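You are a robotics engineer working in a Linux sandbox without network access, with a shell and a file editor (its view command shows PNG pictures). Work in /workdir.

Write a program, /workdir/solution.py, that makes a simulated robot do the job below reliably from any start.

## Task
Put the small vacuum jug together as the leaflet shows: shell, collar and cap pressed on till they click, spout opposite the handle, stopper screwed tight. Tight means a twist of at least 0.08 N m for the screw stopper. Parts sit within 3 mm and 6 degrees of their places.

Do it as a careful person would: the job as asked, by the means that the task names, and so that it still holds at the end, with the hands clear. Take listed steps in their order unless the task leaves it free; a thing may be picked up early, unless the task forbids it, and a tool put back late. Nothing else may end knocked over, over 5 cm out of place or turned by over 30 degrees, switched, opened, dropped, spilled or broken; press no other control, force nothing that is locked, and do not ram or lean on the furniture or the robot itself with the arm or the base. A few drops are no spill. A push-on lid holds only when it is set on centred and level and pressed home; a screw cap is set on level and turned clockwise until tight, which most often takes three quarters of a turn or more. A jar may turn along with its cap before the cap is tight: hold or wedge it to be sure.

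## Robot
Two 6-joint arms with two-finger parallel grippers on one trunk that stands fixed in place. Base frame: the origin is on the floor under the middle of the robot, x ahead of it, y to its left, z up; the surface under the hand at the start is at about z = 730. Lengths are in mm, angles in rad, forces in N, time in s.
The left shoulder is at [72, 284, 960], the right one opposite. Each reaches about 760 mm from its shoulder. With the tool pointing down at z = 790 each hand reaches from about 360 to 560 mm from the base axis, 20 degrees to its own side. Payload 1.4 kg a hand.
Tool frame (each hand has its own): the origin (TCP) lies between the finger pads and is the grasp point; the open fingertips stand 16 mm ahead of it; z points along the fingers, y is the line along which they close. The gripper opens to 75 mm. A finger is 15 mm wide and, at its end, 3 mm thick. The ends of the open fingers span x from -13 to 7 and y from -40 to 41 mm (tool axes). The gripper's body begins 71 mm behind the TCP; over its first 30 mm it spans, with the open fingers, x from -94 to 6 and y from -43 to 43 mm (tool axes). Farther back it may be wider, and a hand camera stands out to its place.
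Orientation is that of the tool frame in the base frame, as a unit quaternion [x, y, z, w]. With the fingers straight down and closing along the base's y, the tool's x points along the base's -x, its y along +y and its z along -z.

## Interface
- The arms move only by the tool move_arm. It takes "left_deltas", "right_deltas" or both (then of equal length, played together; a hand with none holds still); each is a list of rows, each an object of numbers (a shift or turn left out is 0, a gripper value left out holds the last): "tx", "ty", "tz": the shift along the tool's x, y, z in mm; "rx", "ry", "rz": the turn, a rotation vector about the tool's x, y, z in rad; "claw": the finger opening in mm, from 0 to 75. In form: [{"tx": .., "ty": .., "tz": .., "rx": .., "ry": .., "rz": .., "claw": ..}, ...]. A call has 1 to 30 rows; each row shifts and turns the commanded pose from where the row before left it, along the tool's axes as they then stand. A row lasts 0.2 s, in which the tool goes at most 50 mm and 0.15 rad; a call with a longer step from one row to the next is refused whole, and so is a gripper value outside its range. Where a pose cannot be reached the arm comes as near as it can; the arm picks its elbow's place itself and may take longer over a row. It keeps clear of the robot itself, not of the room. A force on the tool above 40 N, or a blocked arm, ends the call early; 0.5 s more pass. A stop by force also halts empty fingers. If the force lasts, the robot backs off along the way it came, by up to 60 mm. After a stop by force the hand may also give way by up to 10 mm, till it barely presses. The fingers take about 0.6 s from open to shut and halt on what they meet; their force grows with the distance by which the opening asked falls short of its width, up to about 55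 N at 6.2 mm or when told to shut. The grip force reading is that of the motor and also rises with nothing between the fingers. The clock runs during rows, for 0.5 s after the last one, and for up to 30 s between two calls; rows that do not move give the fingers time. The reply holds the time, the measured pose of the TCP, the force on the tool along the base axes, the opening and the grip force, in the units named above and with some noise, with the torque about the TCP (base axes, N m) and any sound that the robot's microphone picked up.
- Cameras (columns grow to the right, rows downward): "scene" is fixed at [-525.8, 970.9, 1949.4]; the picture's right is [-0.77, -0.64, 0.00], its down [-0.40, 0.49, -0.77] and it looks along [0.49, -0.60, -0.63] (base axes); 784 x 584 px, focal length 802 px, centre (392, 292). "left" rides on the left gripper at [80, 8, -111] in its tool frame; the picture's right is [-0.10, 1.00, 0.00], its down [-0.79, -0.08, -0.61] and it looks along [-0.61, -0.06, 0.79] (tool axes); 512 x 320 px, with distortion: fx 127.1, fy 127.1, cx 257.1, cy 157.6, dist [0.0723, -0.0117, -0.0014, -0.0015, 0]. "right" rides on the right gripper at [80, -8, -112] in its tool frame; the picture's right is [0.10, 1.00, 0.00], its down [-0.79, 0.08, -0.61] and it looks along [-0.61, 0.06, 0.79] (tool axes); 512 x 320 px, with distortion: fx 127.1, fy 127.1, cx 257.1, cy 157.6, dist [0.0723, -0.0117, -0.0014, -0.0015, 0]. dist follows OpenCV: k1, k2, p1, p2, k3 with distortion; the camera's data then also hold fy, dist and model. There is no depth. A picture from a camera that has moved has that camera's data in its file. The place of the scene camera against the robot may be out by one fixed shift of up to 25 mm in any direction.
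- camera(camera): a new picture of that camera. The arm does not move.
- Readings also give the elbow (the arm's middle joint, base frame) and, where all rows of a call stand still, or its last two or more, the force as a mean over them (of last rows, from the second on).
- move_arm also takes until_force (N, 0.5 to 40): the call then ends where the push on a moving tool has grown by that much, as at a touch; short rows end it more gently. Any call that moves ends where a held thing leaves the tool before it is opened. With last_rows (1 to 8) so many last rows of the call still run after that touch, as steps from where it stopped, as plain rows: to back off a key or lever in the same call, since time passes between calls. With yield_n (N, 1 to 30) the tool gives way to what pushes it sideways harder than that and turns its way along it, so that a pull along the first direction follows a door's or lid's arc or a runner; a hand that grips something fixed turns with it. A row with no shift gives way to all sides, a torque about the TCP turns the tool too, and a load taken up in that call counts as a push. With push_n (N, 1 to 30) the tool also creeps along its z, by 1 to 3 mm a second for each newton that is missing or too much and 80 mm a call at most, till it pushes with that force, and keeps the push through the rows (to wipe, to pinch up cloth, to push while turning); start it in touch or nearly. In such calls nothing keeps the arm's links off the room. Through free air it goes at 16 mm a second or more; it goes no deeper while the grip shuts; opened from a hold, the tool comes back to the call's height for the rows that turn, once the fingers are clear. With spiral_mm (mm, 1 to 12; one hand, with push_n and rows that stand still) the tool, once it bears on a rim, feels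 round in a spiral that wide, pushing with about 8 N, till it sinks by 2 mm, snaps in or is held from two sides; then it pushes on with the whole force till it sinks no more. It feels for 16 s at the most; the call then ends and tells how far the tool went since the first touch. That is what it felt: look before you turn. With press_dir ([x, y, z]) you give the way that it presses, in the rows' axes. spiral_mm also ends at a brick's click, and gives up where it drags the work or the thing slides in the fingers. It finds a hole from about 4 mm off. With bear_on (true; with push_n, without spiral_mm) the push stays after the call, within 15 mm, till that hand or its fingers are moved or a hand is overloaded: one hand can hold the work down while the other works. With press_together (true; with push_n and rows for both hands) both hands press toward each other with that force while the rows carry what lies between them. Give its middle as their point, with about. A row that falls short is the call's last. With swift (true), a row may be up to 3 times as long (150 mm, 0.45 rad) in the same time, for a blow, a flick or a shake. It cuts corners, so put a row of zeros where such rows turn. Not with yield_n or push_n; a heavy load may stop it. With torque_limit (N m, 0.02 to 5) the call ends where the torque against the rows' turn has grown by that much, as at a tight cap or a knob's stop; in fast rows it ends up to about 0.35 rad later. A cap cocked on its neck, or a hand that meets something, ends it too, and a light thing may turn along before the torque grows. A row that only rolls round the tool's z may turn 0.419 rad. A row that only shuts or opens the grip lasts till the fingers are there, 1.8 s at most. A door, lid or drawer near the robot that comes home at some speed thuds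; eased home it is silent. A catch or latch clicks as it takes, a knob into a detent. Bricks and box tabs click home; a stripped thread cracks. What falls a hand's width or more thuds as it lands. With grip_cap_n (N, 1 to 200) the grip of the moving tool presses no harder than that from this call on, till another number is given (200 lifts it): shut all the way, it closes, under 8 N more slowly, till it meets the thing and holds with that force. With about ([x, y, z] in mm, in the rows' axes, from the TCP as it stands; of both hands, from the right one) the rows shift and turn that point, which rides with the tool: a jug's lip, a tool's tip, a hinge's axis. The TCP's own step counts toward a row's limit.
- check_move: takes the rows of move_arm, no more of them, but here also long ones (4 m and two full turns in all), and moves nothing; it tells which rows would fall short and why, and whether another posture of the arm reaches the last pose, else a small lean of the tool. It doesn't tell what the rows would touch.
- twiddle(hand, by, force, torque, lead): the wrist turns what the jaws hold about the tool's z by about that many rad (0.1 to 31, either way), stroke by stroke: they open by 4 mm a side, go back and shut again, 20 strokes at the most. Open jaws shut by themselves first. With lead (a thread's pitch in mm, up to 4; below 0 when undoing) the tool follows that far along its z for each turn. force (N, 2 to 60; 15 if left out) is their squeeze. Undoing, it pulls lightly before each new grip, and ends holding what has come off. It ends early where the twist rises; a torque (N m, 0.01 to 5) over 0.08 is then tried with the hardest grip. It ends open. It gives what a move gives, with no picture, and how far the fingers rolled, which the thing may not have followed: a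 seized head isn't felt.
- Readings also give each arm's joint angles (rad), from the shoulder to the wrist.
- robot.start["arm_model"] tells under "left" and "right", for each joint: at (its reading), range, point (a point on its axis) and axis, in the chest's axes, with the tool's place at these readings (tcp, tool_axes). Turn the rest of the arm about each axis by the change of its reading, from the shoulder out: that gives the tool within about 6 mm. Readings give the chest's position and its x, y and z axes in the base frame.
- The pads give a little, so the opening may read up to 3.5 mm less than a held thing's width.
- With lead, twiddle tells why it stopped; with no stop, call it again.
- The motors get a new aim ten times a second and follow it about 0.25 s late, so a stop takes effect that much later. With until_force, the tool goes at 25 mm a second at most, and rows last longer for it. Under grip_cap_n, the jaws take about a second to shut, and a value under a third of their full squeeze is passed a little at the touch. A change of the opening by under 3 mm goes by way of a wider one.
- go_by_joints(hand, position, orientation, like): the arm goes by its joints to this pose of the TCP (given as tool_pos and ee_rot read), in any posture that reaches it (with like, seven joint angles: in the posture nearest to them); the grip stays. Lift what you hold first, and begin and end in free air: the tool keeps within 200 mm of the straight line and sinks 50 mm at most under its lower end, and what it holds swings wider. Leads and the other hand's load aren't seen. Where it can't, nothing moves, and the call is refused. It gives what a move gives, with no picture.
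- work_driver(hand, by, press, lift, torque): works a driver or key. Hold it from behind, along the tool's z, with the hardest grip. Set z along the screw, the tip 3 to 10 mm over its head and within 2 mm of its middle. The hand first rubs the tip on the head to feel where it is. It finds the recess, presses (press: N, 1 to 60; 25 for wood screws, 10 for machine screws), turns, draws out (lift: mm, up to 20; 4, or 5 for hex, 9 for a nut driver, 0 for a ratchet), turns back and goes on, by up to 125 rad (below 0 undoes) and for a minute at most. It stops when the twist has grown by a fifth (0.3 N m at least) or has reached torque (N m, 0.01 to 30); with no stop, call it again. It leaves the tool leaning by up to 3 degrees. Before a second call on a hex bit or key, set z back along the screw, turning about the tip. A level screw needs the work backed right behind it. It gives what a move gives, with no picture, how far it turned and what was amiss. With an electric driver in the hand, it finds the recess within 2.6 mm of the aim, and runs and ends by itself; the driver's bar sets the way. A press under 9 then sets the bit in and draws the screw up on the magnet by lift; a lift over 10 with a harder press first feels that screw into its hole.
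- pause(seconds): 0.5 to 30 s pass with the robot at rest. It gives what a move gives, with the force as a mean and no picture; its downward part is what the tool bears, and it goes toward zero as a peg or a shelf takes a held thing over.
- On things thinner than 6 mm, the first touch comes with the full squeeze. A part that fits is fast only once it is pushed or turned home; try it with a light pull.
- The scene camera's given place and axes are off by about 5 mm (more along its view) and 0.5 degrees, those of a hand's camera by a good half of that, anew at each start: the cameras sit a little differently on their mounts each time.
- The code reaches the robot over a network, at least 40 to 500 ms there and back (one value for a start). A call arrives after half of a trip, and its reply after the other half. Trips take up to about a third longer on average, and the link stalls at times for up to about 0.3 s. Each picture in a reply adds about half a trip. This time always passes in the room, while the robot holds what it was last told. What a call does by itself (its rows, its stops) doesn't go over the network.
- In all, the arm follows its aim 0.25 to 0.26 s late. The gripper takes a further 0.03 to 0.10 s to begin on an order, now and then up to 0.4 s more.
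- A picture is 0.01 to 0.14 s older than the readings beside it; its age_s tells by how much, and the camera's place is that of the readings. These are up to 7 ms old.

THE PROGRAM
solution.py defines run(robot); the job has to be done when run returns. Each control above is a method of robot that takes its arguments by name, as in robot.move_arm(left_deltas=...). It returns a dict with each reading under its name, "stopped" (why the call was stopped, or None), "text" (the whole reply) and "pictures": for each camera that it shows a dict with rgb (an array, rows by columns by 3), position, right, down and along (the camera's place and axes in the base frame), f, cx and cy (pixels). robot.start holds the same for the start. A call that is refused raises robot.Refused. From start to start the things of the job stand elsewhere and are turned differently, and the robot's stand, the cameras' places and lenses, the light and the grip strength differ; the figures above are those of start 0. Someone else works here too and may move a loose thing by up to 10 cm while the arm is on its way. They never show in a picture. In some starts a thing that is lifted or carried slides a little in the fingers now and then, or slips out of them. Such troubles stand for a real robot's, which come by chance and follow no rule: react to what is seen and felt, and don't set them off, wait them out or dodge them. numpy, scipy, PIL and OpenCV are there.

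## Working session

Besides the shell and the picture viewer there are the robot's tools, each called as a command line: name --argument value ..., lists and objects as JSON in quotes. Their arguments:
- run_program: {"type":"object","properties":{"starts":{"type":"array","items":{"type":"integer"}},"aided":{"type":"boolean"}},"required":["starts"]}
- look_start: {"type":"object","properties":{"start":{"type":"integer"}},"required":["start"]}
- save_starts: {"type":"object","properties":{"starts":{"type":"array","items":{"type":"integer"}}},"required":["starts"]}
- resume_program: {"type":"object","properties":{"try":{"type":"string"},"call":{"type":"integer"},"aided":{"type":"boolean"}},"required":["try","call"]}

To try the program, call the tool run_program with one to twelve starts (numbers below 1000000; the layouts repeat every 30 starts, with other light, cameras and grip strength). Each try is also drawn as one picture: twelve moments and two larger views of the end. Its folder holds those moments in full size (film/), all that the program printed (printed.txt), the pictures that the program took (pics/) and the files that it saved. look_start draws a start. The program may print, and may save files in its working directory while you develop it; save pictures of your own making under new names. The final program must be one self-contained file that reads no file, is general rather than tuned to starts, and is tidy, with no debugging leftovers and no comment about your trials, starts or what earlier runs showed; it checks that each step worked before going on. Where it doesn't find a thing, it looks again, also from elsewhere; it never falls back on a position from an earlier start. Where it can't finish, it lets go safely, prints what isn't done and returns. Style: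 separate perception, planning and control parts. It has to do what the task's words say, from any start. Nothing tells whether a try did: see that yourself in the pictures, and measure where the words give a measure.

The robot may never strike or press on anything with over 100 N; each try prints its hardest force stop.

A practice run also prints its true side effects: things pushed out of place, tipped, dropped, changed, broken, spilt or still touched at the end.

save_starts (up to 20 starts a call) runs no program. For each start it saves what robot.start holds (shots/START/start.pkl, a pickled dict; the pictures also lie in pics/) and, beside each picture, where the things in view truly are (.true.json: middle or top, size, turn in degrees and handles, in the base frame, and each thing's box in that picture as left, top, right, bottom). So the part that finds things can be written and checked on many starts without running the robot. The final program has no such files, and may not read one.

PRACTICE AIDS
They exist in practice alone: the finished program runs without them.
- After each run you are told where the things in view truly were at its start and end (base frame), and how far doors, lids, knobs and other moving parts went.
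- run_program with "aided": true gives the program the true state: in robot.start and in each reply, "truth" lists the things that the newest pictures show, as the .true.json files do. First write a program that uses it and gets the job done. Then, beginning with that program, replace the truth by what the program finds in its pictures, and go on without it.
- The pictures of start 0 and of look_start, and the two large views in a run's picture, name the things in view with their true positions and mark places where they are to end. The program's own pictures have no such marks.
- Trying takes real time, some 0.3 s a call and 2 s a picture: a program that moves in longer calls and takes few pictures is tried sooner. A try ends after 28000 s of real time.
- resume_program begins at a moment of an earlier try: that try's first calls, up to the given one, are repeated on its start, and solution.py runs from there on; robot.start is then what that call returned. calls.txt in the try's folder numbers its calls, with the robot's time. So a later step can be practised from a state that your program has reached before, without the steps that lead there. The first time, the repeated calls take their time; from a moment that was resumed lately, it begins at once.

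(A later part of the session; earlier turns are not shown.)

```bash
cd /workdir; cat src/a_model.py src/b_world.py
```

```text
"""Assembles the small vacuum jug with two soft, uncalibrated arms.

Model:      shapes of the parts and of the robot, and the arms' kinematics.
Perception: finds the parts and fits their outlines in the pictures; one filter holds
            the parts' poses together with the errors of the arms and cameras.
Planning:   chooses grips, the place of the jug, viewpoints and free paths.
Control:    moves the arms against their friction, and grips, sets on and presses.
Job:        the leaflet's steps, each checked before the next one begins.

Lengths are in mm, angles in rad. "World" is the base frame with the table top at TABLE.
"""
import itertools
from typing import NamedTuple

import cv2
import numpy as np
from scipy.spatial import ConvexHull
from scipy.spatial.distance import cdist
from scipy.spatial.transform import Rotation

# ======================================================================================
# Model
# ======================================================================================

TABLE = 730.0
HANDS = ("left", "right")
OTHER = {"left": "right", "right": "left"}
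UP = np.array([0.0, 0.0, 1.0])
DEG = np.pi / 180
OPEN = 75.0


def unit(v):
    return v / np.maximum(np.linalg.norm(v, axis=-1, keepdims=True), 1e-9)


def wrap(angle):
    return (angle + np.pi) % (2 * np.pi) - np.pi


def skew(v):
    return np.array([[0, -v[2], v[1]], [v[2], 0, -v[0]], [-v[1], v[0], 0.0]])


def rot(vector):
    angle = np.linalg.norm(vector)
    k = skew(np.asarray(vector) / max(angle, 1e-12))
    return np.eye(3) + np.sin(angle) * k + (1 - np.cos(angle)) * k @ k


def rotvec(matrix):
    return Rotation.from_matrix(matrix).as_rotvec()


def nearest_rotation(matrix):
    u, _, v = np.linalg.svd(np.array(matrix, float))
    return u @ v


def heading(v):
    return np.arctan2(v[1], v[0])


class Pose:
    """A rigid placement: position p and rotation matrix R."""

    def __init__(self, p=(0, 0, 0), R=np.eye(3)):
        self.p, self.R = np.array(p, float), np.array(R, float)

    def __matmul__(self, other):
        return Pose(self.apply(other.p), self.R @ other.R)

    def inv(self):
        return Pose(-self.R.T @ self.p, self.R.T)

    def apply(self, points):
        return np.asarray(points) @ self.R.T + self.p

    def local(self, points):
        return (np.asarray(points) - self.p) @ self.R

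    def shifted(self, shift):
        return Pose(self.p + shift, self.R)

    @property
    def yaw(self):
        return heading(self.R[:, 0])

    @property
    def tilt(self):
        return np.arccos(np.clip(self.R[2, 2], -1, 1))


def standing(xy, yaw=0.0, height=0.0):
    """An upright pose on the table, or `height` above it."""
    return Pose([xy[0], xy[1], TABLE + height], rot(UP * yaw))


def crosses(profile, points, eye):
    """Whether the lines from the points to the eye meet the surface swept by a profile."""
    a, d = profile, np.roll(profile, -1, 0) - profile
    nr, nz = np.where(np.abs(d[:, 1]) < 1e-3, 1e-3, d[:, 1]), -d[:, 0]
    ray = unit(eye - points)
    u = nr * a[:, 0] + nz * (a[:, 1] - points[:, 2:])
    v = -nz * ray[:, 2:]
    qa = nr ** 2 * (ray[:, :2] ** 2).sum(1)[:, None] - v * v
    qb = nr ** 2 * (ray[:, :2] * points[:, :2]).sum(1)[:, None] - u * v
    qc = nr ** 2 * (points[:, :2] ** 2).sum(1)[:, None] - u * u
    disc = qb * qb - qa * qc
    hit = np.zeros(len(points), bool)
    for sign in (-1, 1):
        t = (-qb + sign * np.sqrt(np.maximum(disc, 0))) / np.where(qa == 0, 1e-12, qa)
        r, z = (u + t * v) / nr, points[:, 2:] + t * ray[:, 2:]
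        s = ((r - a[:, 0]) * d[:, 0] + (z - a[:, 1]) * d[:, 1]) / (d * d).sum(1)
        hit |= ((disc > 0) & (t > 0) & (r > 0) & (s >= 0) & (s <= 1)).any(1)
    return hit


class Shape:
    """A solid of revolution about z, standing on z = 0, with optional tubes (handle, spout).

    The profile runs anticlockwise through corners (radius, height, edge, crease); the last two
    say how well that rim shows where it is the part's edge, and where it lies within the part.
    """

    def __init__(self, profile, tubes=()):
        corners = np.array(profile, float)
        self.profile, self.weights = corners[:, :2], corners[:, 2:]
        self.radius, self.height = self.profile.max(0)
        self.steps = np.roll(self.profile, -1, 0) - self.profile
        self.normals = unit(np.stack([self.steps[:, 1], -self.steps[:, 0]], 1))
        self.tubes = np.array(tubes, float).reshape(-1, 3)
        outer = self.profile[:np.argmax(self.profile[:, 1]) + 1]
        outer = outer[outer[:, 0] > 0]
        self.outer = np.vstack([[0, 0], outer, [0, self.height]])
        self.cover = np.vstack([[0, -1], outer + [1.5, 0], [0, self.height + 1]])
        self.cover[1, 1] -= 1
        self.cover[-2, 1] += 1
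        self.bound = np.hypot(max([self.radius] + list(self.tubes[:, 0] + self.tubes[:, 2])), self.height / 2)
        self.tube_balls = np.zeros((0, 4))
        for a, b in zip(self.tubes, self.tubes[1:]):
            x, z, r = np.linspace(a, b, 2 + int(np.linalg.norm(b - a) / 5)).T
            self.tube_balls = np.vstack([self.tube_balls, np.stack([x, 0 * x, z, r], 1)])

    def outline(self, eye, spacing):
        """Visible outline as seen from `eye`: points, tangents, outward directions, weights, ids."""
        rho, toward = np.hypot(eye[0], eye[1]), heading(eye)
        found = []
        for k, (r, z) in enumerate(self.profile):
            (nr, nz), step = self.normals[k], self.steps[k]
            if self.weights[k].any():
                a = toward + np.linspace(0, 2 * np.pi, max(12, int(2 * np.pi * r / spacing)), endpoint=False)
                radial = np.stack([np.cos(a), np.sin(a), 0 * a], 1)
                out = unit(self.normals[k - 1] + self.normals[k])
                faces = [n[0] * (rho * np.cos(a - toward) - r) + n[1] * (eye[2] - z) > 0
                         for n in (self.normals[k - 1], self.normals[k])]
                edge_on = faces[0] != faces[1]
                found.append((r * radial + z * UP, np.cross(UP, radial), out[0] * radial + out[1] * UP,
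                              np.where(edge_on, *self.weights[k]), np.where(edge_on, k, 50 + k)))
            cosine = (nr * r + nz * (z - eye[2])) / (nr * rho) if nr > 0.2 and rho > 1 else 2
            count = int(np.linalg.norm(step) / spacing)
            if abs(cosine) < 1 and count > 2:
                along = self.profile[k] + step * ((np.arange(count) + 0.5) / count)[:, None]
                for a in toward + np.array([-1, 1]) * np.arccos(cosine):
                    plane = np.array([[np.cos(a), np.sin(a), 0], UP])
                    found.append((along @ plane, np.tile(unit(step) @ plane, (count, 1)),
                                  np.tile(self.normals[k] @ plane, (count, 1)),
                                  np.full(count, 0.9), np.full(count, 100 + k)))
        body = sum(len(f[0]) for f in found)
        for k, (a, b) in enumerate(zip(self.tubes, self.tubes[1:])):
            count = 2 + int(np.linalg.norm(b - a) / spacing)
            x, z, r = np.linspace(a, b, count + 1)[1:].T
            middle, way = np.stack([x, 0 * x, z], 1), unit(np.array([b[0] - a[0], 0, b[1] - a[1]]))
            across = np.cross(way, unit(eye - middle))
            for side in (-1, 1):
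                out = side * unit(across)
                found.append((middle + out * r[:, None], np.tile(way, (count, 1)), out,
                              0.5 * (np.linalg.norm(across, axis=1) > 0.4), np.full(count, 200 + k)))
        points, tangents, outward, weights, ids = (np.concatenate(f) for f in zip(*found))
        seen = (weights > 0) & ~crosses(self.profile, points + 0.3 * outward, eye)
        seen[:body] &= ~behind_balls(self.tube_balls + [0, 0, 0, 2], points[:body], eye)
        return points[seen], tangents[seen], outward[seen], weights[seen], ids[seen]

    def hides(self, points, eye):
        return crosses(self.cover, points, eye) | behind_balls(self.tube_balls + [0, 0, 0, 2], points, eye)

    def distance(self, points):
        """Distance of points from the filled shape, negative inside."""
        rz = np.stack([np.hypot(points[:, 0], points[:, 1]), points[:, 2]], 1)
        a, d = self.outer[:-1], np.diff(self.outer, axis=0)
        s = np.clip(((rz[:, None] - a) * d).sum(2) / (d * d).sum(1), 0, 1)
        gap = np.linalg.norm(rz[:, None] - a - s[..., None] * d, axis=2).min(1)
        inside = rz[:, 0] < np.interp(rz[:, 1], self.outer[1:-1, 1], self.outer[1:-1, 0], 0, 0)
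        gap = np.where(inside, -gap, gap)
        if len(self.tube_balls):
            reach = np.linalg.norm(points[:, None] - self.tube_balls[:, :3], axis=2) - self.tube_balls[:, 3]
            gap = np.minimum(gap, reach.min(1))
        return gap

    def balls(self):
        """Small balls (x, y, z, radius) over the shape's outside."""
        a = np.linspace(0, 2 * np.pi, 10, endpoint=False)
        rings = [np.stack([(r - 3) * np.cos(a), (r - 3) * np.sin(a), 0 * a + np.clip(z, 3, self.height - 3),
                           0 * a + 3], 1) for r, z in self.outer[1:-1]]
        return np.vstack(rings + [self.tube_balls[::2]])


def behind_balls(balls, points, eye):
    """Whether any ball (x, y, z, radius) lies between a point and the eye."""
    if not len(balls) or not len(points):
        return np.zeros(len(points), bool)
    ray, centres = points - eye, balls[:, :3] - eye
    length = np.linalg.norm(ray, axis=1)[:, None]
    along = ray @ centres.T / length
    miss = (centres ** 2).sum(1) - along ** 2
    return ((miss < balls[:, 3] ** 2) & (along > 0) & (along < length)).any(1)


SHAPES = {
    "foot": Shape([(0, 0, 0, 0), (54, 0, 1, 1), (54, 12, 1, 0.5), (49, 12, 0, 0), (49, 19, 0, 0), (47.6, 22.8, 0.7, 0),
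                   (46, 23, 0.4, 0.7), (46, 12, 0, 0), (31, 12, 0, 0), (31, 19, 0.2, 0), (28, 19, 0.1, 0.2),
                   (28, 12, 0, 0), (0, 12, 0, 0)]),
    "buffer": Shape([(20.6, 0, 0.5, 0), (27, 0.3, 1, 0.8), (27, 15.6, 1, 0.4), (20.6, 16, 0.6, 0.8)]),
    "liner": Shape([(0, 0, 0, 0), (19, 0, 0.5, 0), (19, 10, 0, 0), (32, 13, 0, 0), (40, 22, 0.8, 0), (40, 90.4, 0.8, 0),
                    (21.2, 118.3, 0.3, 0.2), (21, 150, 0.9, 0.4), (17.3, 150, 0.7, 0.8), (17.3, 100, 0, 0), (0, 100, 0, 0)]),
    "shell": Shape([(50.5, 0, 0, 0), (53.5, 0, 1, 0.7), (47.8, 96.4, 0.9, 0), (28, 131, 0, 0), (29.6, 131.5, 0.6, 0.3),
                    (29.6, 133.5, 0.8, 0.4), (25.8, 134, 0, 0), (25.8, 148, 0.9, 0.5), (22.5, 148, 0.9, 0.6),
                    (22.5, 130, 0.2, 0), (45, 96, 0, 0)],
                   [(53, 96, 6), (80, 94, 6), (91, 84, 6), (91, 45, 6), (82, 34, 6), (56, 32, 6)]),
    "seal": Shape([(22, 0, 0.4, 0), (25.4, 0, 0.7, 0.8), (25.5, 10, 1, 1), (17, 10, 1, 1), (17.2, 6, 0.7, 0), (22, 6, 0, 0)]),
    "collar": Shape([(27, 0, 0, 0), (29.5, 0, 1, 0.6), (29.6, 41, 1, 0.6), (22.5, 41, 0.4, 0.6), (22.5, 29, 0, 0),
                     (17.3, 29, 0.5, 0.5), (17.3, 20, 0, 0), (27, 20, 0, 0)], [(31, 34, 7), (44, 38, 3)]),
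    "infuser": Shape([(0, 0, 0, 0), (15.7, 0, 0.8, 0.3), (15.8, 54, 0, 0), (20.4, 54, 0.7, 0.4), (20.5, 56, 0.7, 0.6),
                      (16, 56, 0, 0), (16, 80, 0.7, 0.2), (13.3, 80, 0.9, 0.8), (13.3, 2, 0, 0), (0, 2, 0, 0)]),
    "stopper": Shape([(0, 0, 0, 0), (21, 0, 0.7, 0.2), (21, 8, 0, 0), (27, 8, 0.9, 0.9), (27, 25.5, 0.8, 0),
                      (25.8, 27, 1, 0.4), (0, 27, 0, 0)]),
    "cap": Shape([(0, 0, 0, 0), (30, 0, 0.8, 0.6), (30, 10.8, 1, 0.8), (20, 15, 0.7, 0.4), (0, 15, 0, 0)]),
}


class Part(NamedTuple):
    """How a part is held and where it belongs."""

    width: float        # between the fingers
    tip: float          # height of the fingertips above its bottom
    weight: float       # N
    on: str = None      # the part that bears it
    seat: float = 0     # height of its bottom above that part's bottom
    gates: tuple = ()   # narrow places on the way down: (its own height, other part, that part's height)
    clicks: bool = False


PARTS = {
    "foot": Part(62, 14, 0.6),
    "buffer": Part(54, 9.5, 0.15, "foot", 12, ((0, "foot", 19),)),
    "liner": Part(42, 126, 1.5, "buffer", 4, ((0, "buffer", 16),)),
    "shell": Part(52, 138.5, 2.0, "foot", 12, ((130, "liner", 150), (0, "foot", 23)), True),
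    "seal": Part(51, 2.5, 0.1, "liner", 144, ((0, "liner", 150),)),
    "collar": Part(59, 22, 0.3, "shell", 134, ((0, "seal", 10), (0, "shell", 148)), True),
    "infuser": Part(32, 69, 0.2, "collar", -25, ((0, "collar", 29),)),
    "stopper": Part(54, 13, 0.3, "collar", 33, ((0, "infuser", 80), (0, "collar", 41))),
    "cap": Part(60, 2.5, 0.2, "stopper", 15, ((0, "stopper", 27),), True),
}


class Kinematics:
    """Forward and inverse kinematics of one arm, from the robot's own description."""

    JOINTS = [0, 1, 3, 4, 5, 6]

    def __init__(self, model, chest):
        self.at = np.array(model["at"])[self.JOINTS]
        self.limits = np.array(model["range"])[self.JOINTS]
        self.points = np.array(model["point"])[self.JOINTS] + chest
        self.axes = unit(np.array(model["axis"])[self.JOINTS])
        self.tool = Pose(np.array(model["tcp"]) + chest, nearest_rotation(np.array(model["tool_axes"]).T))
        self.square = np.array([0, 0, 1, 1, 1, 0]) * np.pi / 2
        tool, points, axes = self.chain(self.square)
        wrist = points[5] + axes[5] * ((points[4] - points[5]) @ axes[5])
        self.base, self.wrist, self.square_turn = points[0], tool.local(wrist), tool.R
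        self.signs = np.round(axes[range(6), [2, 1, 1, 1, 0, 2]])
        self.links = [complex(v[2], v[0]) for v in np.diff(np.vstack([points[:4], wrist]), axis=0)]
        straight = self.square[2] + np.angle(self.links[1] / self.links[2])
        self.limits[2, 0] = straight + 5 * DEG

    def chain(self, q):
        """The tool's pose, and a point on each joint's axis with that axis."""
        turns = Rotation.from_rotvec(self.axes * (q - self.at)[:, None]).as_matrix()
        R, p, points, axes = np.eye(3), np.zeros(3), [], []
        for point, axis, turn in zip(self.points, self.axes, turns):
            points.append(R @ point + p)
            axes.append(R @ axis)
            R = R @ turn
            p = points[-1] - R @ point
        return Pose(p, R) @ self.tool, np.array(points), np.array(axes)

    def forward(self, q):
        return self.chain(q)[0]

    def inverse(self, tool):
        """Joint angles with the elbow up, or None out of reach; limits are not checked."""
        w = tool.apply(self.wrist) - self.base
        swing = heading(w)
        m = rot(-swing * UP) @ tool.R @ self.square_turn.T
        pitch, lean, spin = np.arctan2(m[0, 2], m[2, 2]), -np.arcsin(np.clip(m[1, 2], -1, 1)), np.arctan2(m[1, 0], m[1, 1])
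        target = complex(w[2], np.hypot(w[0], w[1])) - self.links[0] - self.links[3] * np.exp(1j * pitch)
        a, b, d = abs(self.links[1]), abs(self.links[2]), abs(target)
        if not abs(a - b) < d < a + b:
            return None
        upper = np.angle(target) - np.arccos((a * a + d * d - b * b) / (2 * a * d))
        shoulder = upper - np.angle(self.links[1])
        fore = np.angle((target - a * np.exp(1j * upper)) / self.links[2])
        return self.square + self.signs * np.array([swing, shoulder, fore - shoulder, wrap(pitch - fore), lean, spin])

    def slack(self, q):
        """How far the nearest joint is from its end."""
        return min((q - self.limits[:, 0]).min(), (self.limits[:, 1] - q).min())


def row_of_balls(a, b, count):
    return np.linspace(np.array(a, float), np.array(b, float), count)


def gripper_balls(gap):
    """Balls (x, y, z, radius) in the tool frame that fill the gripper; the fingers come first."""
    finger = np.vstack([row_of_balls((4, 2, 13, 3), (2, 5, -20, 5), 7), row_of_balls((-6, 2, 13, 3), (-28, 5, -15, 5), 7),
                        row_of_balls((-4, 8, -15, 8), (-8, 17, -58, 15), 4), row_of_balls((-36, 7, -28, 7), (-88, 8, -62, 8), 6),
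                        row_of_balls((-24, 12, -35, 12), (-45, 16, -58, 14), 3)]) + [0, gap / 2, 0, 0]
    body = [(x, y, -84, 20) for x in (-12, -44, -76) for y in (-30, 0, 30)]
    return np.vstack([finger, finger * [1, -1, 1, 1], body, row_of_balls((-44, 0, -115, 34), (-44, 0, -175, 36), 3),
                      row_of_balls((0, 0, -125, 12), (55, 0, -122, 12), 4), [(86, 0, -118, 24)]])


def link_balls(points):
    """Balls along the upper arm, the forearm and the wrist, from the points on the joints' axes."""
    ends = [np.append(points[i], r) for i, r in ((1, 50), (2, 50), (3, 42), (4, 42))]
    return np.vstack([row_of_balls(a, b, n) for a, b, n in zip(ends, ends[1:], (5, 6, 2))])


FINGER_BALLS, LINK_BALLS = 54, 13


def placed(pose, balls):
    return np.column_stack([pose.apply(balls[:, :3]), balls[:, 3]])


# ======================================================================================
# Perception
# ======================================================================================

class Picture:
    """One camera picture with its lens, and the pose that the robot gave for it."""

    def __init__(self, camera, data):
        self.camera, self.rgb = camera, np.asarray(data["rgb"])
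        self.given = Pose(data["position"], nearest_rotation(np.array([data["right"], data["down"], data["along"]]).T))
        self.focal = np.array([data["f"], data.get("fy", data["f"])], float)
        self.centre = np.array([data["cx"], data["cy"]], float)
        self.dist = np.array(data.get("dist", np.zeros(5)), float)
        self.size = np.array(self.rgb.shape[1::-1])
        self.smooth = cv2.GaussianBlur(self.rgb.astype(np.float32), (0, 0), 0.6)
        self.light = cv2.GaussianBlur((self.rgb.astype(np.float32) / 255) ** 2.2, (0, 0), 0.6)
        self.edges = edge_maps(self)
        self.joints, self.gaps = {}, {}

    def project(self, local):
        """Pixels of points given in the camera's frame."""
        depth = np.maximum(local[..., 2], 1e-3)
        x, y = local[..., 0] / depth, local[..., 1] / depth
        k1, k2, p1, p2, k3 = self.dist
        r2 = np.minimum(x * x + y * y, 5.0)
        gain = 1 + r2 * (k1 + r2 * (k2 + r2 * k3))
        return np.stack([x * gain + 2 * p1 * x * y + p2 * (r2 + 2 * x * x),
                         y * gain + p1 * (r2 + 2 * y * y) + 2 * p2 * x * y], -1) * self.focal + self.centre

    def shows(self, local, border=4):
        pixels = self.project(local)
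        return (((pixels >= border) & (pixels < self.size - 1 - border)).all(-1)
                & (local[..., 2] > 0.47 * np.linalg.norm(local, axis=-1)))

    def light_at(self, pixels):
        return cv2.remap(self.light, pixels.astype(np.float32), None, cv2.INTER_CUBIC,
                         borderMode=cv2.BORDER_REPLICATE)


class Joints:
    """An arm's joint readings, with the side of its play on which each gear lies."""

    def __init__(self, q, before=None):
        self.q = q
        self.play = np.zeros(6) if before is None else np.clip(before.play + (q - before.q) / (0.25 * DEG), -1, 1)


class World:
    """Kalman filter over the errors of the arms and cameras and the poses of the parts.

    A part's pose is held relative to its parent: the table (None), a hand or another part.
    Every frame is returned with the 6 x n matrix that maps the state's errors to its twist.
    """

    ARM_ERRORS = {  # name: (means, standard deviations)
        "zero": (0, np.array([1, 2, 2.5, 4, 3, 3]) * DEG),
        "sag": (np.array([0, 0.04, 0.03, 0.5, 0.55, 0]) * DEG, np.array([0, 0.05, 0.15, 0.3, 0.25, 0]) * DEG),
        "play": (np.array([-0.11, -0.04, -0.02, -0.04, -0.09, -0.06]) * DEG, np.full(6, 0.04 * DEG)),
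        "stray": (0, np.array([0.05, 0.05, 0.07, 0.1, 0.1, 0.1]) * DEG),
        "stand": (0, np.array([18, 18, 12, 1.5 * DEG, 1.5 * DEG, 0.1 * DEG])),
        "mount": (0, np.array([3, 2, 3, 0.3 * DEG, 0.3 * DEG, 0.3 * DEG])),
    }
    SCENE_ERROR = np.array([14, 14, 14, 0.5 * DEG, 0.5 * DEG, 0.5 * DEG])

    def __init__(self, start):
        names = [(h, k) for h in HANDS for k in self.ARM_ERRORS] + ["scene"] + list(SHAPES)
        self.slot = {name: slice(6 * i, 6 * i + 6) for i, name in enumerate(names)}
        self.x, spread = np.zeros(6 * len(names)), np.zeros(6 * len(names))
        for hand, (kind, (mean, deviation)) in itertools.product(HANDS, self.ARM_ERRORS.items()):
            self.x[self.slot[hand, kind]], spread[self.slot[hand, kind]] = mean, deviation
        spread[self.slot["scene"]] = self.SCENE_ERROR
        self.P = np.diag(spread ** 2)
        self.kin = {h: Kinematics(start["arm_model"][h], np.array(start["chest position"])) for h in HANDS}
        self.lens = {h: Picture(h, start["pictures"][h]) for h in HANDS}
        self.mount = {h: self.kin[h].tool.inv() @ self.lens[h].given for h in HANDS}
        self.joints = {h: Joints(self.kin[h].at) for h in HANDS}
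        self.gaps = {h: start[h + "_finger_gap"] for h in HANDS}
        self.parent, self.base, self.known = {}, {}, np.zeros((0, 2))

    # ---- arms

    def note_tool(self, hand, read):
        """Takes in a reading of the tool's pose; the stray errors change as the joints turn."""
        q, before = self.kin[hand].inverse(read), self.joints[hand]
        if q is None:
            return
        self.joints[hand] = Joints(q, before)
        s = self.slot[hand, "stray"]
        kept = np.exp(-np.abs(q - before.q) / (15 * DEG) - 0.01)
        self.x[s] *= kept
        self.P[s] *= kept[:, None]
        self.P[:, s] *= kept
        self.P[s, s] += np.diag((1 - kept ** 2) * self.ARM_ERRORS["stray"][1] ** 2)

    def weight_torques(self, hand, q):
        """Rough torques (N m) of the arm's own weight on its joints."""
        tool, points, axes = self.kin[hand].chain(q)
        centres = np.array([points[0], (points[1] + points[2]) / 2, (points[2] + points[3]) / 2,
                            points[4], points[5], tool.apply([-44, 0, -100])])
        weights = np.array([0, 15, 10, 4.5, 4, 7])
        moments = np.cumsum((centres * weights[:, None])[::-1], 0)[::-1] - points * np.cumsum(weights[::-1])[::-1, None]
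        return (moments[:, 0] * axes[:, 1] - moments[:, 1] * axes[:, 0]) / 1000

    def joint_errors(self, hand, joints):
        factors = {"zero": np.ones(6), "sag": self.weight_torques(hand, joints.q), "play": joints.play, "stray": np.ones(6)}
        return sum(self.x[self.slot[hand, k]] * f for k, f in factors.items()), factors

    def stand(self, hand):
        error, base = self.x[self.slot[hand, "stand"]], self.kin[hand].base
        return Pose(base + error[:3], rot(error[3:])) @ Pose(-base)

    def true_chain(self, hand, joints):
        tool, points, axes = self.kin[hand].chain(joints.q + self.joint_errors(hand, joints)[0])
        stand = self.stand(hand)
        return stand @ tool, stand.apply(points), axes @ stand.R.T

    def tool(self, hand, joints=None):
        return self.true_chain(hand, joints or self.joints[hand])[0]

    def reading_for(self, hand, tool):
        """The joint readings at which the tool truly has this pose, or None."""
        q = self.kin[hand].inverse(self.stand(hand).inv() @ tool)
        if q is None:
            return None
        joints = Joints(q - self.x[self.slot[hand, "zero"]])
        joints.play = self.joints[hand].play
        return q - self.joint_errors(hand, joints)[0]

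    def arm_balls(self, hand, joints=None, gap=None, seen_from_hand=False):
        tool, points, _ = self.true_chain(hand, joints or self.joints[hand])
        gripper = placed(tool, gripper_balls(self.gaps[hand] if gap is None else gap))
        return np.vstack([gripper[:-5] if seen_from_hand else gripper, link_balls(points)])

    # ---- frames

    def frame(self, name, joints):
        """World pose and twist matrix of the table (None), a hand or a part."""
        G = np.zeros((6, len(self.x)))
        if name is None:
            return Pose(), G
        if name in HANDS:
            tool, points, axes = self.true_chain(name, joints[name])
            twists = np.vstack([np.cross(axes, tool.p - points).T, axes.T])
            for kind, factor in self.joint_errors(name, joints[name])[1].items():
                G[:, self.slot[name, kind]] = twists * factor
            G[:, self.slot[name, "stand"]] = carry_twist(tool.p - points[0])
            return tool, G
        return self.child(*self.frame(self.parent[name], joints), self.base[name], self.slot[name])

    def child(self, parent, G, base, slot):
        error = self.x[slot]
        pose = parent @ Pose(base.p + error[:3], rot(error[3:]) @ base.R)
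        G = carry_twist(pose.p - parent.p) @ G
        G[:, slot] += np.kron(np.eye(2), parent.R)
        return pose, G

    def camera_frame(self, picture):
        if picture.camera == "scene":
            return self.child(*self.frame(None, None), picture.given, self.slot["scene"])
        hand = picture.camera
        return self.child(*self.frame(hand, picture.joints), self.mount[hand], self.slot[hand, "mount"])

    def stamp(self, picture):
        """Notes in a new picture how the arms stand."""
        if picture.camera in HANDS:
            self.note_tool(picture.camera, picture.given @ self.mount[picture.camera].inv())
        picture.joints, picture.gaps = dict(self.joints), dict(self.gaps)
        return picture

    # ---- parts

    def pose(self, name):
        return self.frame(name, self.joints)[0]

    def relative(self, name, other):
        return self.pose(other).inv() @ self.pose(name)

    def root(self, name):
        """The hand that carries the part, or None if it rests on the table or on what does."""
        while name in self.parent:
            name = self.parent[name]
        return name

    def jug(self):
        """The foot and the parts that have been set on it."""
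        return [name for name in self.parent if name == "foot" or self.parent[name] in PARTS]

    def put(self, name, parent, pose, spread):
        """Starts a part's estimate anew, at a world pose; the spread is in the parent's axes."""
        base = self.pose(parent).inv() @ pose
        s = self.slot[name]
        self.parent[name], self.base[name] = parent, base
        self.x[s], self.P[s], self.P[:, s] = 0, 0, 0
        self.P[s, s] = np.diag(np.square(spread))

    def put_on_table(self, name, xy, yaw, spread):
        self.put(name, None, standing(xy, yaw), [spread, spread, 0.2, 0.1 * DEG, 0.1 * DEG, 8 * DEG])
        self.known = np.vstack([self.known, xy[:2]])

    def loosen(self, name, spread, about=None):
        """Allows for a shift of the part, and for a turn about a point in its parent's frame."""
        s = self.slot[name]
        C = np.eye(6) if about is None else carry_twist(self.base[name].p - about)
        self.P[s, s] += C @ np.diag(np.square(spread)) @ C.T

    def forget(self, name):
        self.parent.pop(name, None)

    def update(self, evidence, rounds=4):
        """Iterated filter step. evidence(round) gives, at the present state, information and pull."""
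        prior, eye = self.x.copy(), np.eye(len(self.x))
        for turn in range(rounds):
            information, pull = evidence(turn)
            gain = np.linalg.solve(eye + self.P @ information, self.P)
            self.x = prior + gain @ (pull + information @ (self.x - prior))
        self.P = (gain + gain.T) / 2


def carry_twist(shift):
    """Moves the reference point of a twist (shift, turn) by `shift`."""
    matrix = np.eye(6)
    matrix[:3, 3:] = -skew(shift)
    return matrix
```

```bash
cd /workdir; cat src/c_fit.py src/e_plan.py
```

```text
def edge_maps(picture, bins=8):
    """For each direction of an edge's normal, how clearly (0 to 1) each pixel shows such an edge."""
    gx, gy = (cv2.Sobel(picture.smooth, cv2.CV_32F, *order) / 8 for order in ((1, 0), (0, 1)))
    xx, xy, yy = (gx * gx).sum(2), (gx * gy).sum(2), (gy * gy).sum(2)
    angles = np.arange(bins) * np.pi / bins
    across = np.sqrt(np.maximum([c * c * xx + 2 * c * s * xy + s * s * yy
                                 for c, s in zip(np.cos(angles), np.sin(angles))], 0))
    clear = np.maximum(across - 1.5 * np.roll(across, bins // 2, 0), 0)
    return (clear / (clear + 6 + 0.5 * cv2.blur(np.sqrt(xx + yy), (5, 5)))).astype(np.float32) * 1.5


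def hidden(world, picture, points, eye, own=None):
    """Which world points the arms, or parts other than `own`, hide from the eye."""
    mask = behind_balls(picture.arms, points, eye)
    for name in world.parent:
        if name != own:
            pose, shape = picture.poses[name], SHAPES[name]
            bound = np.append(pose.apply([0, 0, shape.height / 2]), shape.bound + 3)
            near = ~mask & behind_balls(bound[None], points + 200 * unit(points - eye), eye)
            if near.any():
                mask[near] = shape.hides(pose.local(points[near]), pose.local(eye))
    return mask


class Outline:
    """The outline that a part should have in a picture, and how the filter's errors move it."""

    def __init__(self, world, picture, name, pose=None):
        camera, G_camera = picture.frame
        pose, G = world.frame(name, picture.joints) if pose is None else (pose, 0)
        self.name, self.picture, self.pose = name, picture, pose
        self.G = G - carry_twist(pose.p - camera.p) @ G_camera
        shape, eye = SHAPES[name], pose.local(camera.p)
        self.scale = picture.focal[0] / np.linalg.norm(eye - UP * shape.height / 2)
        points, tangents, outward, weights, ids = shape.outline(eye, max(1.5, 1.5 / self.scale))
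        points = pose.apply(points)
        keep = picture.shows(camera.local(points))
        keep[keep] = ~hidden(world, picture, points[keep], camera.p, name)
        self.share = weights[keep].sum() / max(weights.sum(), 1e-6)
        self.points, self.weights, self.ids = points[keep], weights[keep], ids[keep]
        self.pixels = picture.project(camera.local(self.points))
        flow = picture.project(camera.local(self.points[:, None] + 0.1 * np.eye(3))) - self.pixels[:, None]
        flow = np.concatenate([flow, np.cross((self.points - pose.p)[:, :, None], flow, axis=1)], 1) / 0.1
        along, out = (np.einsum("nk,nkp->np", v[keep] @ pose.R.T, flow[:, :3]) for v in (tangents, outward))
        normals = unit(along[:, ::-1] * [1, -1])
        self.normals = normals * np.where((normals * out).sum(1) < 0, -1, 1)[:, None]
        self.rows = np.einsum("nkp,np->nk", flow, self.normals)
        self.drift = flow.sum(0).T / max(len(flow), 1)

    @property
    def usable(self):
        return len(self.points) >= 14 and self.share > 0.12

    def likeness(self, shifts):
        """How well the picture's edges bear the outline out (0 to 1), for each shift in pixels."""
        maps = self.picture.edges
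        few = slice(None, None, 1 + len(self.points) // 200)
        bins = np.round(np.arctan2(*self.normals[few].T[::-1]) / np.pi * len(maps)).astype(int) % len(maps)
        at = np.clip(np.round(self.pixels[few] + shifts[:, None]).astype(int), 0, self.picture.size - 1)
        return maps[bins, at[..., 1], at[..., 0]] @ self.weights[few] / self.weights[few].sum()

    def matches(self, reach, count=4):
        """The best few (likeness, shift) within so many pixels."""
        steps = np.arange(-reach, reach + 1)
        shifts = np.stack(np.meshgrid(steps, steps), -1).reshape(-1, 2)
        score = self.likeness(shifts).reshape(len(steps), -1).astype(np.float32)
        peaks = np.flatnonzero(score >= cv2.dilate(score, np.ones((5, 5))))
        return [(score.flat[i], shifts[i]) for i in peaks[np.argsort(-score.flat[peaks])[:count]]]

    def offsets(self, reach):
        """Distance from each outline point to the edge in the picture, and that edge's clearness."""
        steps = np.arange(-reach - 1, reach + 1.01, 0.5)
        strip = self.picture.light_at(self.pixels[:, None] + steps[:, None] * self.normals[:, None])
        gain = 116 * np.maximum(strip.mean(1, keepdims=True), 0.004) ** -0.545
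        slope = np.linalg.norm((strip[:, 2:] - strip[:, :-2]) * gain, axis=2)
        left, middle, right, steps = slope[:, :-2], slope[:, 1:-1], slope[:, 2:], steps[2:-2]
        score = np.where((middle >= left) & (middle > right), middle * np.exp(-0.8 * (steps / reach) ** 2), 0)
        best = np.arange(len(score)), score.argmax(1)
        offset = steps[best[1]] + 0.25 * (left - right)[best] / np.minimum((left - 2 * middle + right)[best], -1e-6)
        return np.where(score[best] > 0, offset, 0), np.clip((middle[best] - 3) / 12, 0, 1) * (score[best] > 0)

    def evidence(self, reach):
        """Information and pull on the part's twist against the camera, from the edges near by."""
        offset, clear = self.offsets(reach)
        rims = self.ids[:, None] == np.unique(self.ids)
        A = np.hstack([self.rows, self.normals, np.ones((len(offset), 1)), rims])
        slack = np.diag(1 / np.r_[[30] * 3, [0.3] * 3, 0.12, 0.12, 0.25, [0.2] * rims.shape[1]] ** 2)
        residual = offset
        for width in (reach, reach / 3, reach / 4):
            w = self.weights * clear / (1 + (residual / width) ** 2) ** 2 / 0.6 ** 2
            H, pull = (A.T * w) @ A, (A.T * w) @ offset
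            residual = offset - A @ np.linalg.solve(H + slack + np.diag(np.r_[[1] * 3, [1e3] * 3, np.zeros(len(H) - 6)]), pull)
        self.support = np.average(clear * (np.abs(offset) < 1), weights=self.weights)
        mixed = H[:6, 6:] @ np.linalg.inv((H + slack)[6:, 6:])
        H, pull = H[:6, :6] - mixed @ H[6:, :6], pull[:6] - mixed @ pull[6:]
        soften = np.linalg.inv(np.eye(6) + H * np.array([0.1] * 3 + [0.15 * DEG] * 3) ** 2)
        return soften @ H, soften @ pull


def outlines(world, picture, names):
    """The usable outlines of the named parts, at the filter's present state."""
    picture.frame = world.camera_frame(picture)
    picture.poses = {name: world.frame(name, picture.joints)[0] for name in world.parent}
    picture.arms = np.vstack([world.arm_balls(hand, picture.joints[hand], picture.gaps[hand],
                                              seen_from_hand=hand == picture.camera) for hand in HANDS])
    found = [Outline(world, picture, name) for name in names]
    return [outline for outline in found if outline.usable]


def agreeing_shifts(world, shown):
    """Pairs outlines with matches in the picture so that all of them fit the filter's errors."""
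    A = np.vstack([o.drift @ o.G for o in shown])
    S = A @ world.P @ A.T
    S += np.diag(0.7 ** 2 + 0.03 ** 2 * np.diag(S))
    beam = [(0.0, [], np.zeros(0))]
    for k, outline in enumerate(shown):
        here = [2 * k, 2 * k + 1]
        reach = int(min(3.5 * np.sqrt(S[here, here].max()) + 1, 45))
        worth = min(len(outline.points), 120) / 3
        options, grown = outline.matches(reach), list(beam)
        for score, used, shifts in beam:
            gain = np.linalg.solve(S[np.ix_(used, used)], S[np.ix_(used, here)]).T if used else np.zeros((2, 0))
            spread = S[np.ix_(here, here)] - gain @ S[np.ix_(used, here)]
            for likeness, shift in options:
                miss = shift - gain @ shifts
                cost = miss @ np.linalg.solve(spread, miss) / 2 + np.log(np.linalg.det(spread)) / 2
                grown.append((score + worth * (likeness - LEAST_LIKENESS) - cost, used + here, np.r_[shifts, shift]))
        beam = sorted(grown, key=lambda b: -b[0])[:40]
    _, used, shifts = beam[0]
    return {shown[i // 2].name: shift for i, shift in zip(used[::2], shifts.reshape(-1, 2))}


LEAST_LIKENESS = 0.2


def fit_picture(world, picture, names):
    """Updates the filter with a picture. Gives, for each part in view, how well it was borne out."""
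    shown = outlines(world, picture, names)
    verdict = {outline.name: (0.0, outline.share) for outline in shown}
    reaches = [None, None, 3, 2, 1.5, 1.5]

    def evidence(turn):
        nonlocal shown
        if turn:
            shown = outlines(world, picture, list(verdict) if turn == 1 else [o.name for o in shown])
        information, pull = np.zeros_like(world.P), np.zeros(len(world.x))
        if reaches[turn] is None and shown:
            shifts = agreeing_shifts(world, shown)
            shown = [outline for outline in shown if outline.name in shifts]
        for outline in shown:
            if reaches[turn] is None:
                H, b = outline.drift.T @ outline.drift, outline.drift.T @ shifts[outline.name]
            else:
                H, b = outline.evidence(reaches[turn])
                verdict[outline.name] = outline.support, outline.share
            information += outline.G.T @ H @ outline.G
            pull += outline.G.T @ b
        return information, pull

    world.update(evidence, len(reaches))
    return verdict


# ======================================================================================
# Planning
# ======================================================================================

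class Trouble(Exception):
    """A step did not work; the job looks again and tries anew."""


PINCH = np.array([-1.0, 0.0, 9.0])
TRUNK = np.vstack([row_of_balls((0, 0, 800, 65), (0, 0, 1500, 65), 12),
                   row_of_balls((40, -400, 830, 85), (40, 400, 830, 85), 14)])


def tool_turn(azimuth, pitch):
    """Fingers down and leaning by `pitch` toward `azimuth`, closing level and across it."""
    return rot(UP * azimuth) @ rot([0, -pitch, 0]) @ np.diag([-1.0, 1.0, -1.0])


def pinching(point, azimuth, pitch):
    turn = tool_turn(azimuth, pitch)
    return Pose(point - turn @ PINCH, turn)


def reachable(world, hand, tool, slack=2.5 * DEG):
    """The joint readings for a pose, if it leaves the joints some room."""
    q = world.reading_for(hand, tool)
    return q if q is not None and world.kin[hand].slack(q) > slack else None


def ball_gap(a, b):
    return (cdist(a[:, :3], b[:, :3]) - a[:, 3:] - b[:, 3]).min() if len(a) and len(b) else np.inf


class Room:
    """What one arm, with its load, has to keep clear of."""

    def __init__(self, world, hand, gap=None, other=True):
        self.world, self.hand = world, hand
        self.gripper = gripper_balls(world.gaps[hand] if gap is None else gap)
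        self.things = {name: world.pose(name) for name in world.parent if world.root(name) != hand}
        self.load = np.vstack([np.zeros((0, 4))] + [placed(world.relative(name, hand), SHAPES[name].balls())
                                                    for name in world.parent if world.root(name) == hand])
        self.other = world.arm_balls(OTHER[hand]) if other else np.zeros((0, 4))
        self.field = ConvexHull(np.vstack([world.known, [(-200, 700), (-200, -700), (250, 600), (250, -600)]])).equations

    def clearance(self, q, touching=None):
        """The least gap round the arm. Fingers and load may meet the table and the parts in `touching`.

        Other things may stand beyond the field of the parts, so the hand leaves it only high up.
        """
        tool, points, _ = self.world.true_chain(self.hand, Joints(q))
        balls = np.vstack([placed(tool, np.vstack([self.load, self.gripper])), link_balls(points)])
        body = len(self.load) + FINGER_BALLS
        firm = balls if touching is None else balls[body:]
        least = min((firm[:, 2] - firm[:, 3]).min() - TABLE, ball_gap(balls, self.other) - 10,
                    ball_gap(balls[:-LINK_BALLS], TRUNK), self.inside(balls[balls[:, 2] - balls[:, 3] < TABLE + 300]))
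        for name, pose in self.things.items():
            some, shape = firm if name in (touching or ()) else balls, SHAPES[name]
            local = pose.local(some[:, :3])
            near = np.linalg.norm(local - UP * shape.height / 2, axis=1) - some[:, 3] < shape.bound + min(least, 60)
            if near.any():
                least = min(least, (shape.distance(local[near]) - some[near, 3]).min())
        return least

    def inside(self, balls):
        beyond = (balls[:, :2] @ self.field[:, :2].T + self.field[:, 2]).max(1)
        return np.min(75 + 0.45 * (balls[:, 2] - TABLE) - beyond - balls[:, 3], initial=np.inf)

    def raised(self, q, height):
        """The posture with the tool so much higher; it leans where the wrist's range ends."""
        kin = self.world.kin[self.hand]
        tool = kin.forward(q).shifted(UP * height)
        inward = unit((kin.base - tool.p) * [1, 1, 0])
        for shift in range(0, 200, 20):
            high = kin.inverse(tool.shifted(inward * shift))
            if high is not None and high[2] > kin.limits[2, 0] + 5 * DEG:
                return np.clip(high, kin.limits[:, 0] + 3 * DEG, kin.limits[:, 1] - 3 * DEG)
        return q

    def path(self, goal, margin=22):
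        """Postures to pass on a free way from here to the goal, as low as can be; None if none is found."""
        start = self.world.joints[self.hand].q
        ends = [(q, self.clearance(q) - 1.5) for q in (start, goal)]

        def free(a, b):
            count = 2 + int(sweep(a, b) / 18)
            return all(self.clearance(q) >= min(margin, *(gap + 0.15 * sweep(q, end) for end, gap in ends))
                       for q in np.linspace(a, b, count)[np.argsort(np.arange(count) * 0.618 % 1)])

        rise = self.world.tool(self.hand, Joints(goal)).p[2] - self.world.tool(self.hand).p[2]
        tries = [[]] + [[self.raised(start, h + max(rise, 0)), self.raised(goal, h + max(-rise, 0))]
                        for h in (0, 25, 50, 90, 130, 180, 240, 300)]
        dice = np.random.default_rng(0)
        for _ in range(120):
            a, b = (self.raised(q, dice.uniform(0, 250)) for q in (start, goal))
            via = self.raised((a + b) / 2 + dice.normal(0, [0.4, 0.4, 0.4, 0.2, 0.2, 0.2]), 0)
            tries.append([a, via, b])
        for vias in tries:
            way = [start] + vias + [goal]
            if all(self.clearance(q) > min(ends[0][1], ends[1][1], margin) for q in vias) and all(map(free, way, way[1:])):
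                return way[1:]
        return None


def sweep(a, b):
    """About how far the hand goes between two postures."""
    return np.linalg.norm((a - b) * [480, 480, 350, 250, 200, 130])


def parked(world, hand):
    """A posture that is high, drawn back and turned to the arm's own side."""
    kin = world.kin[hand]
    return np.array([0.7 * np.sign(kin.base[1]) * kin.signs[0], -0.25, 1.6, 1.2, np.pi / 2, 0.0])


def viewpoint(world, hand, points, across=None, keep_off=np.zeros((0, 4)), distance=150, elevation=20 * DEG):
    """A free posture from which the hand's camera sees the points from near by, or None.

    The view is best at right angles to `across`; the arm stays away from the balls `keep_off`.
    """
    room, mount, kin = Room(world, hand), world.mount[hand], world.kin[hand]
    room.other = np.vstack([room.other, keep_off])
    middle, dice, count = points.mean(0), np.random.default_rng(1), 1500
    azimuth = heading(kin.base - middle) + dice.uniform(-2.0, 2.0, count)
    height = np.clip(elevation + dice.normal(0, 14 * DEG, count), 2 * DEG, 70 * DEG)
    far = distance * np.exp(np.abs(dice.normal(0, 0.5, count)))
    ways = np.stack([np.cos(azimuth) * np.cos(height), np.sin(azimuth) * np.cos(height), np.sin(height)], 1)
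    costs = 2 * np.log(far / distance) + ((height - elevation) / (25 * DEG)) ** 2
    if across is not None:
        costs += 1.5 * (unit(ways[:, :2]) @ unit(across[:2])) ** 2
    best = (np.inf, None)
    for k in np.argsort(costs):
        if costs[k] > best[0]:
            break
        for _ in range(4):
            sight = unit(mount.R @ [dice.uniform(-0.9, 0.9), dice.uniform(-0.65, -0.25), 1])
            normal = np.cross(sight, -ways[k])
            turn = rot(ways[k] * dice.uniform(-np.pi, np.pi)) @ rot(unit(normal) * np.arccos(-sight @ ways[k]))
            eye = middle + ways[k] * far[k]
            tool = Pose(eye - turn @ mount.p, turn)
            rough = kin.inverse(tool)
            if rough is None or kin.slack(rough) < 0 or (q := reachable(world, hand, tool, 5 * DEG)) is None:
                continue
            cost = costs[k] + sweep(q, world.joints[hand].q) / 1500
            if cost < best[0] and room.clearance(q) > 25:
                view = (tool @ mount).local(points)
                blocked = behind_balls(np.vstack([placed(tool, room.gripper[:-5]), room.other]), points, eye)
                cost += 3 * np.mean(blocked | ~world.lens[hand].shows(view, 12)) + 2 * np.mean(screened(room, middle, eye))
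                best = min(best, (cost, q), key=lambda b: b[0])
    return best[1]


def screened(room, point, eye):
    """Whether parts that stand apart from a point hide its surroundings from the eye."""
    points = point + 25 * np.vstack([np.eye(3), -np.eye(3)])
    mask = np.zeros(len(points), bool)
    for name, pose in room.things.items():
        if np.linalg.norm((pose.p - point)[:2]) > 30:
            mask |= SHAPES[name].hides(pose.local(points), pose.local(eye))
    return mask


PITCHES = np.array([0, 10, 20, 27, 34, 40, 45, 50, 55]) * DEG
TURNS = np.arange(24) * 15 * DEG
RELAY_COST, MOVE_JUG_COST = 4.0, 8.0


class Move(NamedTuple):
    """One way to take a part from where it stands to a goal."""

    hand: str
    azimuth: float
    pitch: float
    goal: Pose


def grasp(name, pose, azimuth, pitch):
    """The tool's pose for holding an upright part; the fingers' lowest corners are at its `tip` height."""
    return pinching(pose.apply(UP * (PARTS[name].tip + 8 * np.sin(pitch) + 7 * np.cos(pitch))), azimuth, pitch)


def opening(name):
    return min(OPEN, PARTS[name].width + 26)


def posture_cost(world, hand, q, pitch, exact):
    """Stretched arms and steep grips are less exact, which counts most on the jug."""
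    if q is None:
        return np.inf
    stretch, cramp = max(0, 85 - q[2] / DEG) / 20, max(0, 12 - world.kin[hand].slack(q) / DEG) / 6
    if exact:
        return (pitch / (30 * DEG)) ** 2 + stretch ** 2 + 0.15 * stretch ** 4 + cramp ** 2
    return 0.3 * ((pitch / (30 * DEG)) ** 2 + stretch ** 2 + cramp ** 2)


def rough_costs(world, point, exact):
    """Costs by hand and pitch of pinching at a point with the arm pointing straight at it."""
    return np.array([[posture_cost(world, hand, reachable(world, hand, pinching(
        point, heading(point - world.kin[hand].base), pitch)), pitch, exact) for pitch in PITCHES] for hand in HANDS])


def grip_costs(world, name, pose, exact=False, lift=25):
    """Costs by hand, pitch and azimuth (from the pose's yaw) of holding a part there and lifting it."""
    costs = np.full((len(HANDS), len(PITCHES), len(TURNS)), np.inf)
    touching = [name] + (world.jug() if exact else [])
    for h, hand in enumerate(HANDS):
        room = Room(world, hand, opening(name), other=False)
        room.load = room.load[:0]
        if name in room.things:
            room.things[name] = pose
        for k, azimuth in enumerate(pose.yaw + TURNS):
            aside = abs(wrap(azimuth - heading(pose.p - world.kin[hand].base)))
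            for p, pitch in enumerate(PITCHES if aside < 105 * DEG else ()):
                tool = grasp(name, pose, azimuth, pitch)
                q = reachable(world, hand, tool)
                if q is not None and reachable(world, hand, tool.shifted(UP * lift)) is not None:
                    gap = room.clearance(q, touching)
                    if gap > 3:
                        costs[h, p, k] = (posture_cost(world, hand, q, pitch, exact)
                                          + (aside / (60 * DEG)) ** 2 + (max(0, 22 - gap) / 9) ** 2)
    return costs


def joined(name, pick, place):
    """Costs of whole moves, by the part's turn against the place's yaw, hand, pitch and azimuth."""
    if name == "collar":
        pick = pick + np.where(np.abs(np.sin(TURNS)) < 0.6, 2 * np.sin(TURNS) ** 2, np.inf)
    return np.array([pick + np.roll(place, -turn, 2) for turn in range(len(TURNS))])


def by_turn(costs):
    return costs.reshape(len(TURNS), -1).min(1)


def cheapest(costs, here, place):
    turn, h, p, k = np.unravel_index(costs.argmin(), costs.shape)
    return Move(HANDS[h], here.yaw + TURNS[k], PITCHES[p], place @ Pose(R=rot(UP * TURNS[turn])))


def seat_of(world, name):
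    """Where a part belongs, upright and turned like the part that bears it or, the collar, against it."""
    below = world.pose(PARTS[name].on)
    return Pose(below.apply(UP * PARTS[name].seat), rot(UP * (below.yaw + np.pi * (name == "collar"))))


def headroom(world, name):
    """How far above its seat a part is clear of the jug."""
    return max(world.pose(n).p[2] + SHAPES[n].height for n in world.jug()) - seat_of(world, name).p[2]


def standing_gap(world, name, pose):
    """The gap from a part at a pose to the loose parts round it."""
    balls = placed(pose, SHAPES[name].balls())
    others = [n for n in world.parent if n != name and world.root(n) is None and (n not in world.jug() or pose.p[2] < TABLE + 5)]
    return min([(SHAPES[n].distance(world.pose(n).local(balls[:, :3])) - balls[:, 3]).min() for n in others], default=np.inf)


def free_spots(world, name):
    """Places between the parts, so surely on the table, with room for this part; and how crowded each is."""
    hull = ConvexHull(world.known, qhull_options="QJ").equations
    low, high = world.known.min(0), world.known.max(0)
    spots = np.mgrid[low[0]:high[0]:25, low[1]:high[1]:25].reshape(2, -1).T
    spots = spots[(spots @ hull[:, :2].T + hull[:, 2]).max(1) < 5]
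    gaps = np.full(len(spots), np.inf)
    for other in world.parent:
        if other != name and world.root(other) is None:
            balls = placed(world.pose(other), SHAPES[other].balls())
            gaps = np.minimum(gaps, (cdist(spots, balls[:, :2]) - balls[:, 3]).min(1) - SHAPES[name].radius)
    return [(spot, (max(0, 60 - gap) / 20) ** 2) for spot, gap in zip(spots, gaps) if gap > 18]


def plan_site(world):
    """The move of the foot to a better place for the jug, or None if it stands well enough."""
    picks = [rough_costs(world, world.pose(n).p + UP * (PARTS[n].tip + 10), False) for n in PARTS if n != "foot"]

    def cost(xy):
        place = rough_costs(world, np.append(xy, TABLE + 205), True)
        farthest = max(np.linalg.norm(xy - world.kin[hand].base[:2]) for hand in HANDS)
        return (sum(min((pick + place).min(), min(pick.min(), 20) + place.min() + RELAY_COST) for pick in picks)
                + (max(0, farthest - 620) / 30) ** 2)

    here = world.pose("foot")
    stay, pick = cost(here.p[:2]), grip_costs(world, "foot", here)
    spots = sorted(((cost(spot) + 2 * crowding, spot) for spot, crowding in free_spots(world, "foot")), key=lambda s: s[0])
    for total, spot in spots[:25]:
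        if total + MOVE_JUG_COST > stay:
            break
        costs = joined("foot", pick, grip_costs(world, "foot", standing(spot)))
        if np.isfinite(costs.min()):
            return cheapest(costs, here, standing(spot))
    return None


def turn_costs(world, name, seat):
    """What each yaw of a part on its seat costs: the shell's handle settles where the spout must point."""
    if name == "collar":
        return np.where(TURNS == 0, 0, np.inf)
    if name != "shell":
        return np.zeros(len(TURNS))
    pick = grip_costs(world, "collar", world.pose("collar"))
    place = grip_costs(world, "collar", seat.shifted(UP * PARTS["collar"].seat), True)
    collar = np.minimum(by_turn(joined("collar", pick, place)), min(pick.min(), 20) + place.min() + RELAY_COST)
    gaps = np.array([standing_gap(world, name, seat @ Pose(R=rot(UP * turn))) for turn in TURNS])
    return np.roll(collar, len(TURNS) // 2) + (np.maximum(0, 40 - gaps) / 10) ** 2


def plan_move(world, name):
    """The next move of a part: to its seat, or to a place on the table from which that is easier.

    Gives the move and whether it ends on the seat.
    """
    here, seat = world.pose(name), seat_of(world, name)
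    pick, place = grip_costs(world, name, here), grip_costs(world, name, seat, True, headroom(world, name) + 14)
    turned = turn_costs(world, name, seat)
    direct = joined(name, pick, place) + turned[:, None, None, None]
    best = direct.min(), cheapest(direct, here, seat), True
    if best[0] > pick.min() + place.min() + turned.min() + RELAY_COST:
        spots = []
        for spot, crowding in free_spots(world, name):
            put = rough_costs(world, np.append(spot, TABLE + PARTS[name].tip + 10), False)
            spots.append(((pick.min(2) + put).min() + (put + place.min(2)).min() + crowding, spot))
        for _, spot in sorted(spots, key=lambda s: s[0])[:6]:
            put = grip_costs(world, name, standing(spot))
            onward = [(by_turn(joined(name, np.roll(put, -turn, 2), place)) + turned).min()
                      + (np.inf if standing_gap(world, name, standing(spot, TURNS[turn])) < 15 else 0)
                      for turn in range(len(TURNS))]
            costs = joined(name, pick, put) + np.array(onward)[:, None, None, None] + RELAY_COST / 2
            best = min(best, (costs.min(), cheapest(costs, here, standing(spot)), False), key=lambda b: b[0])
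    if not np.isfinite(best[0]):
        raise Trouble("no arm can bring the %s to its place" % name)
    return best[1:]
```

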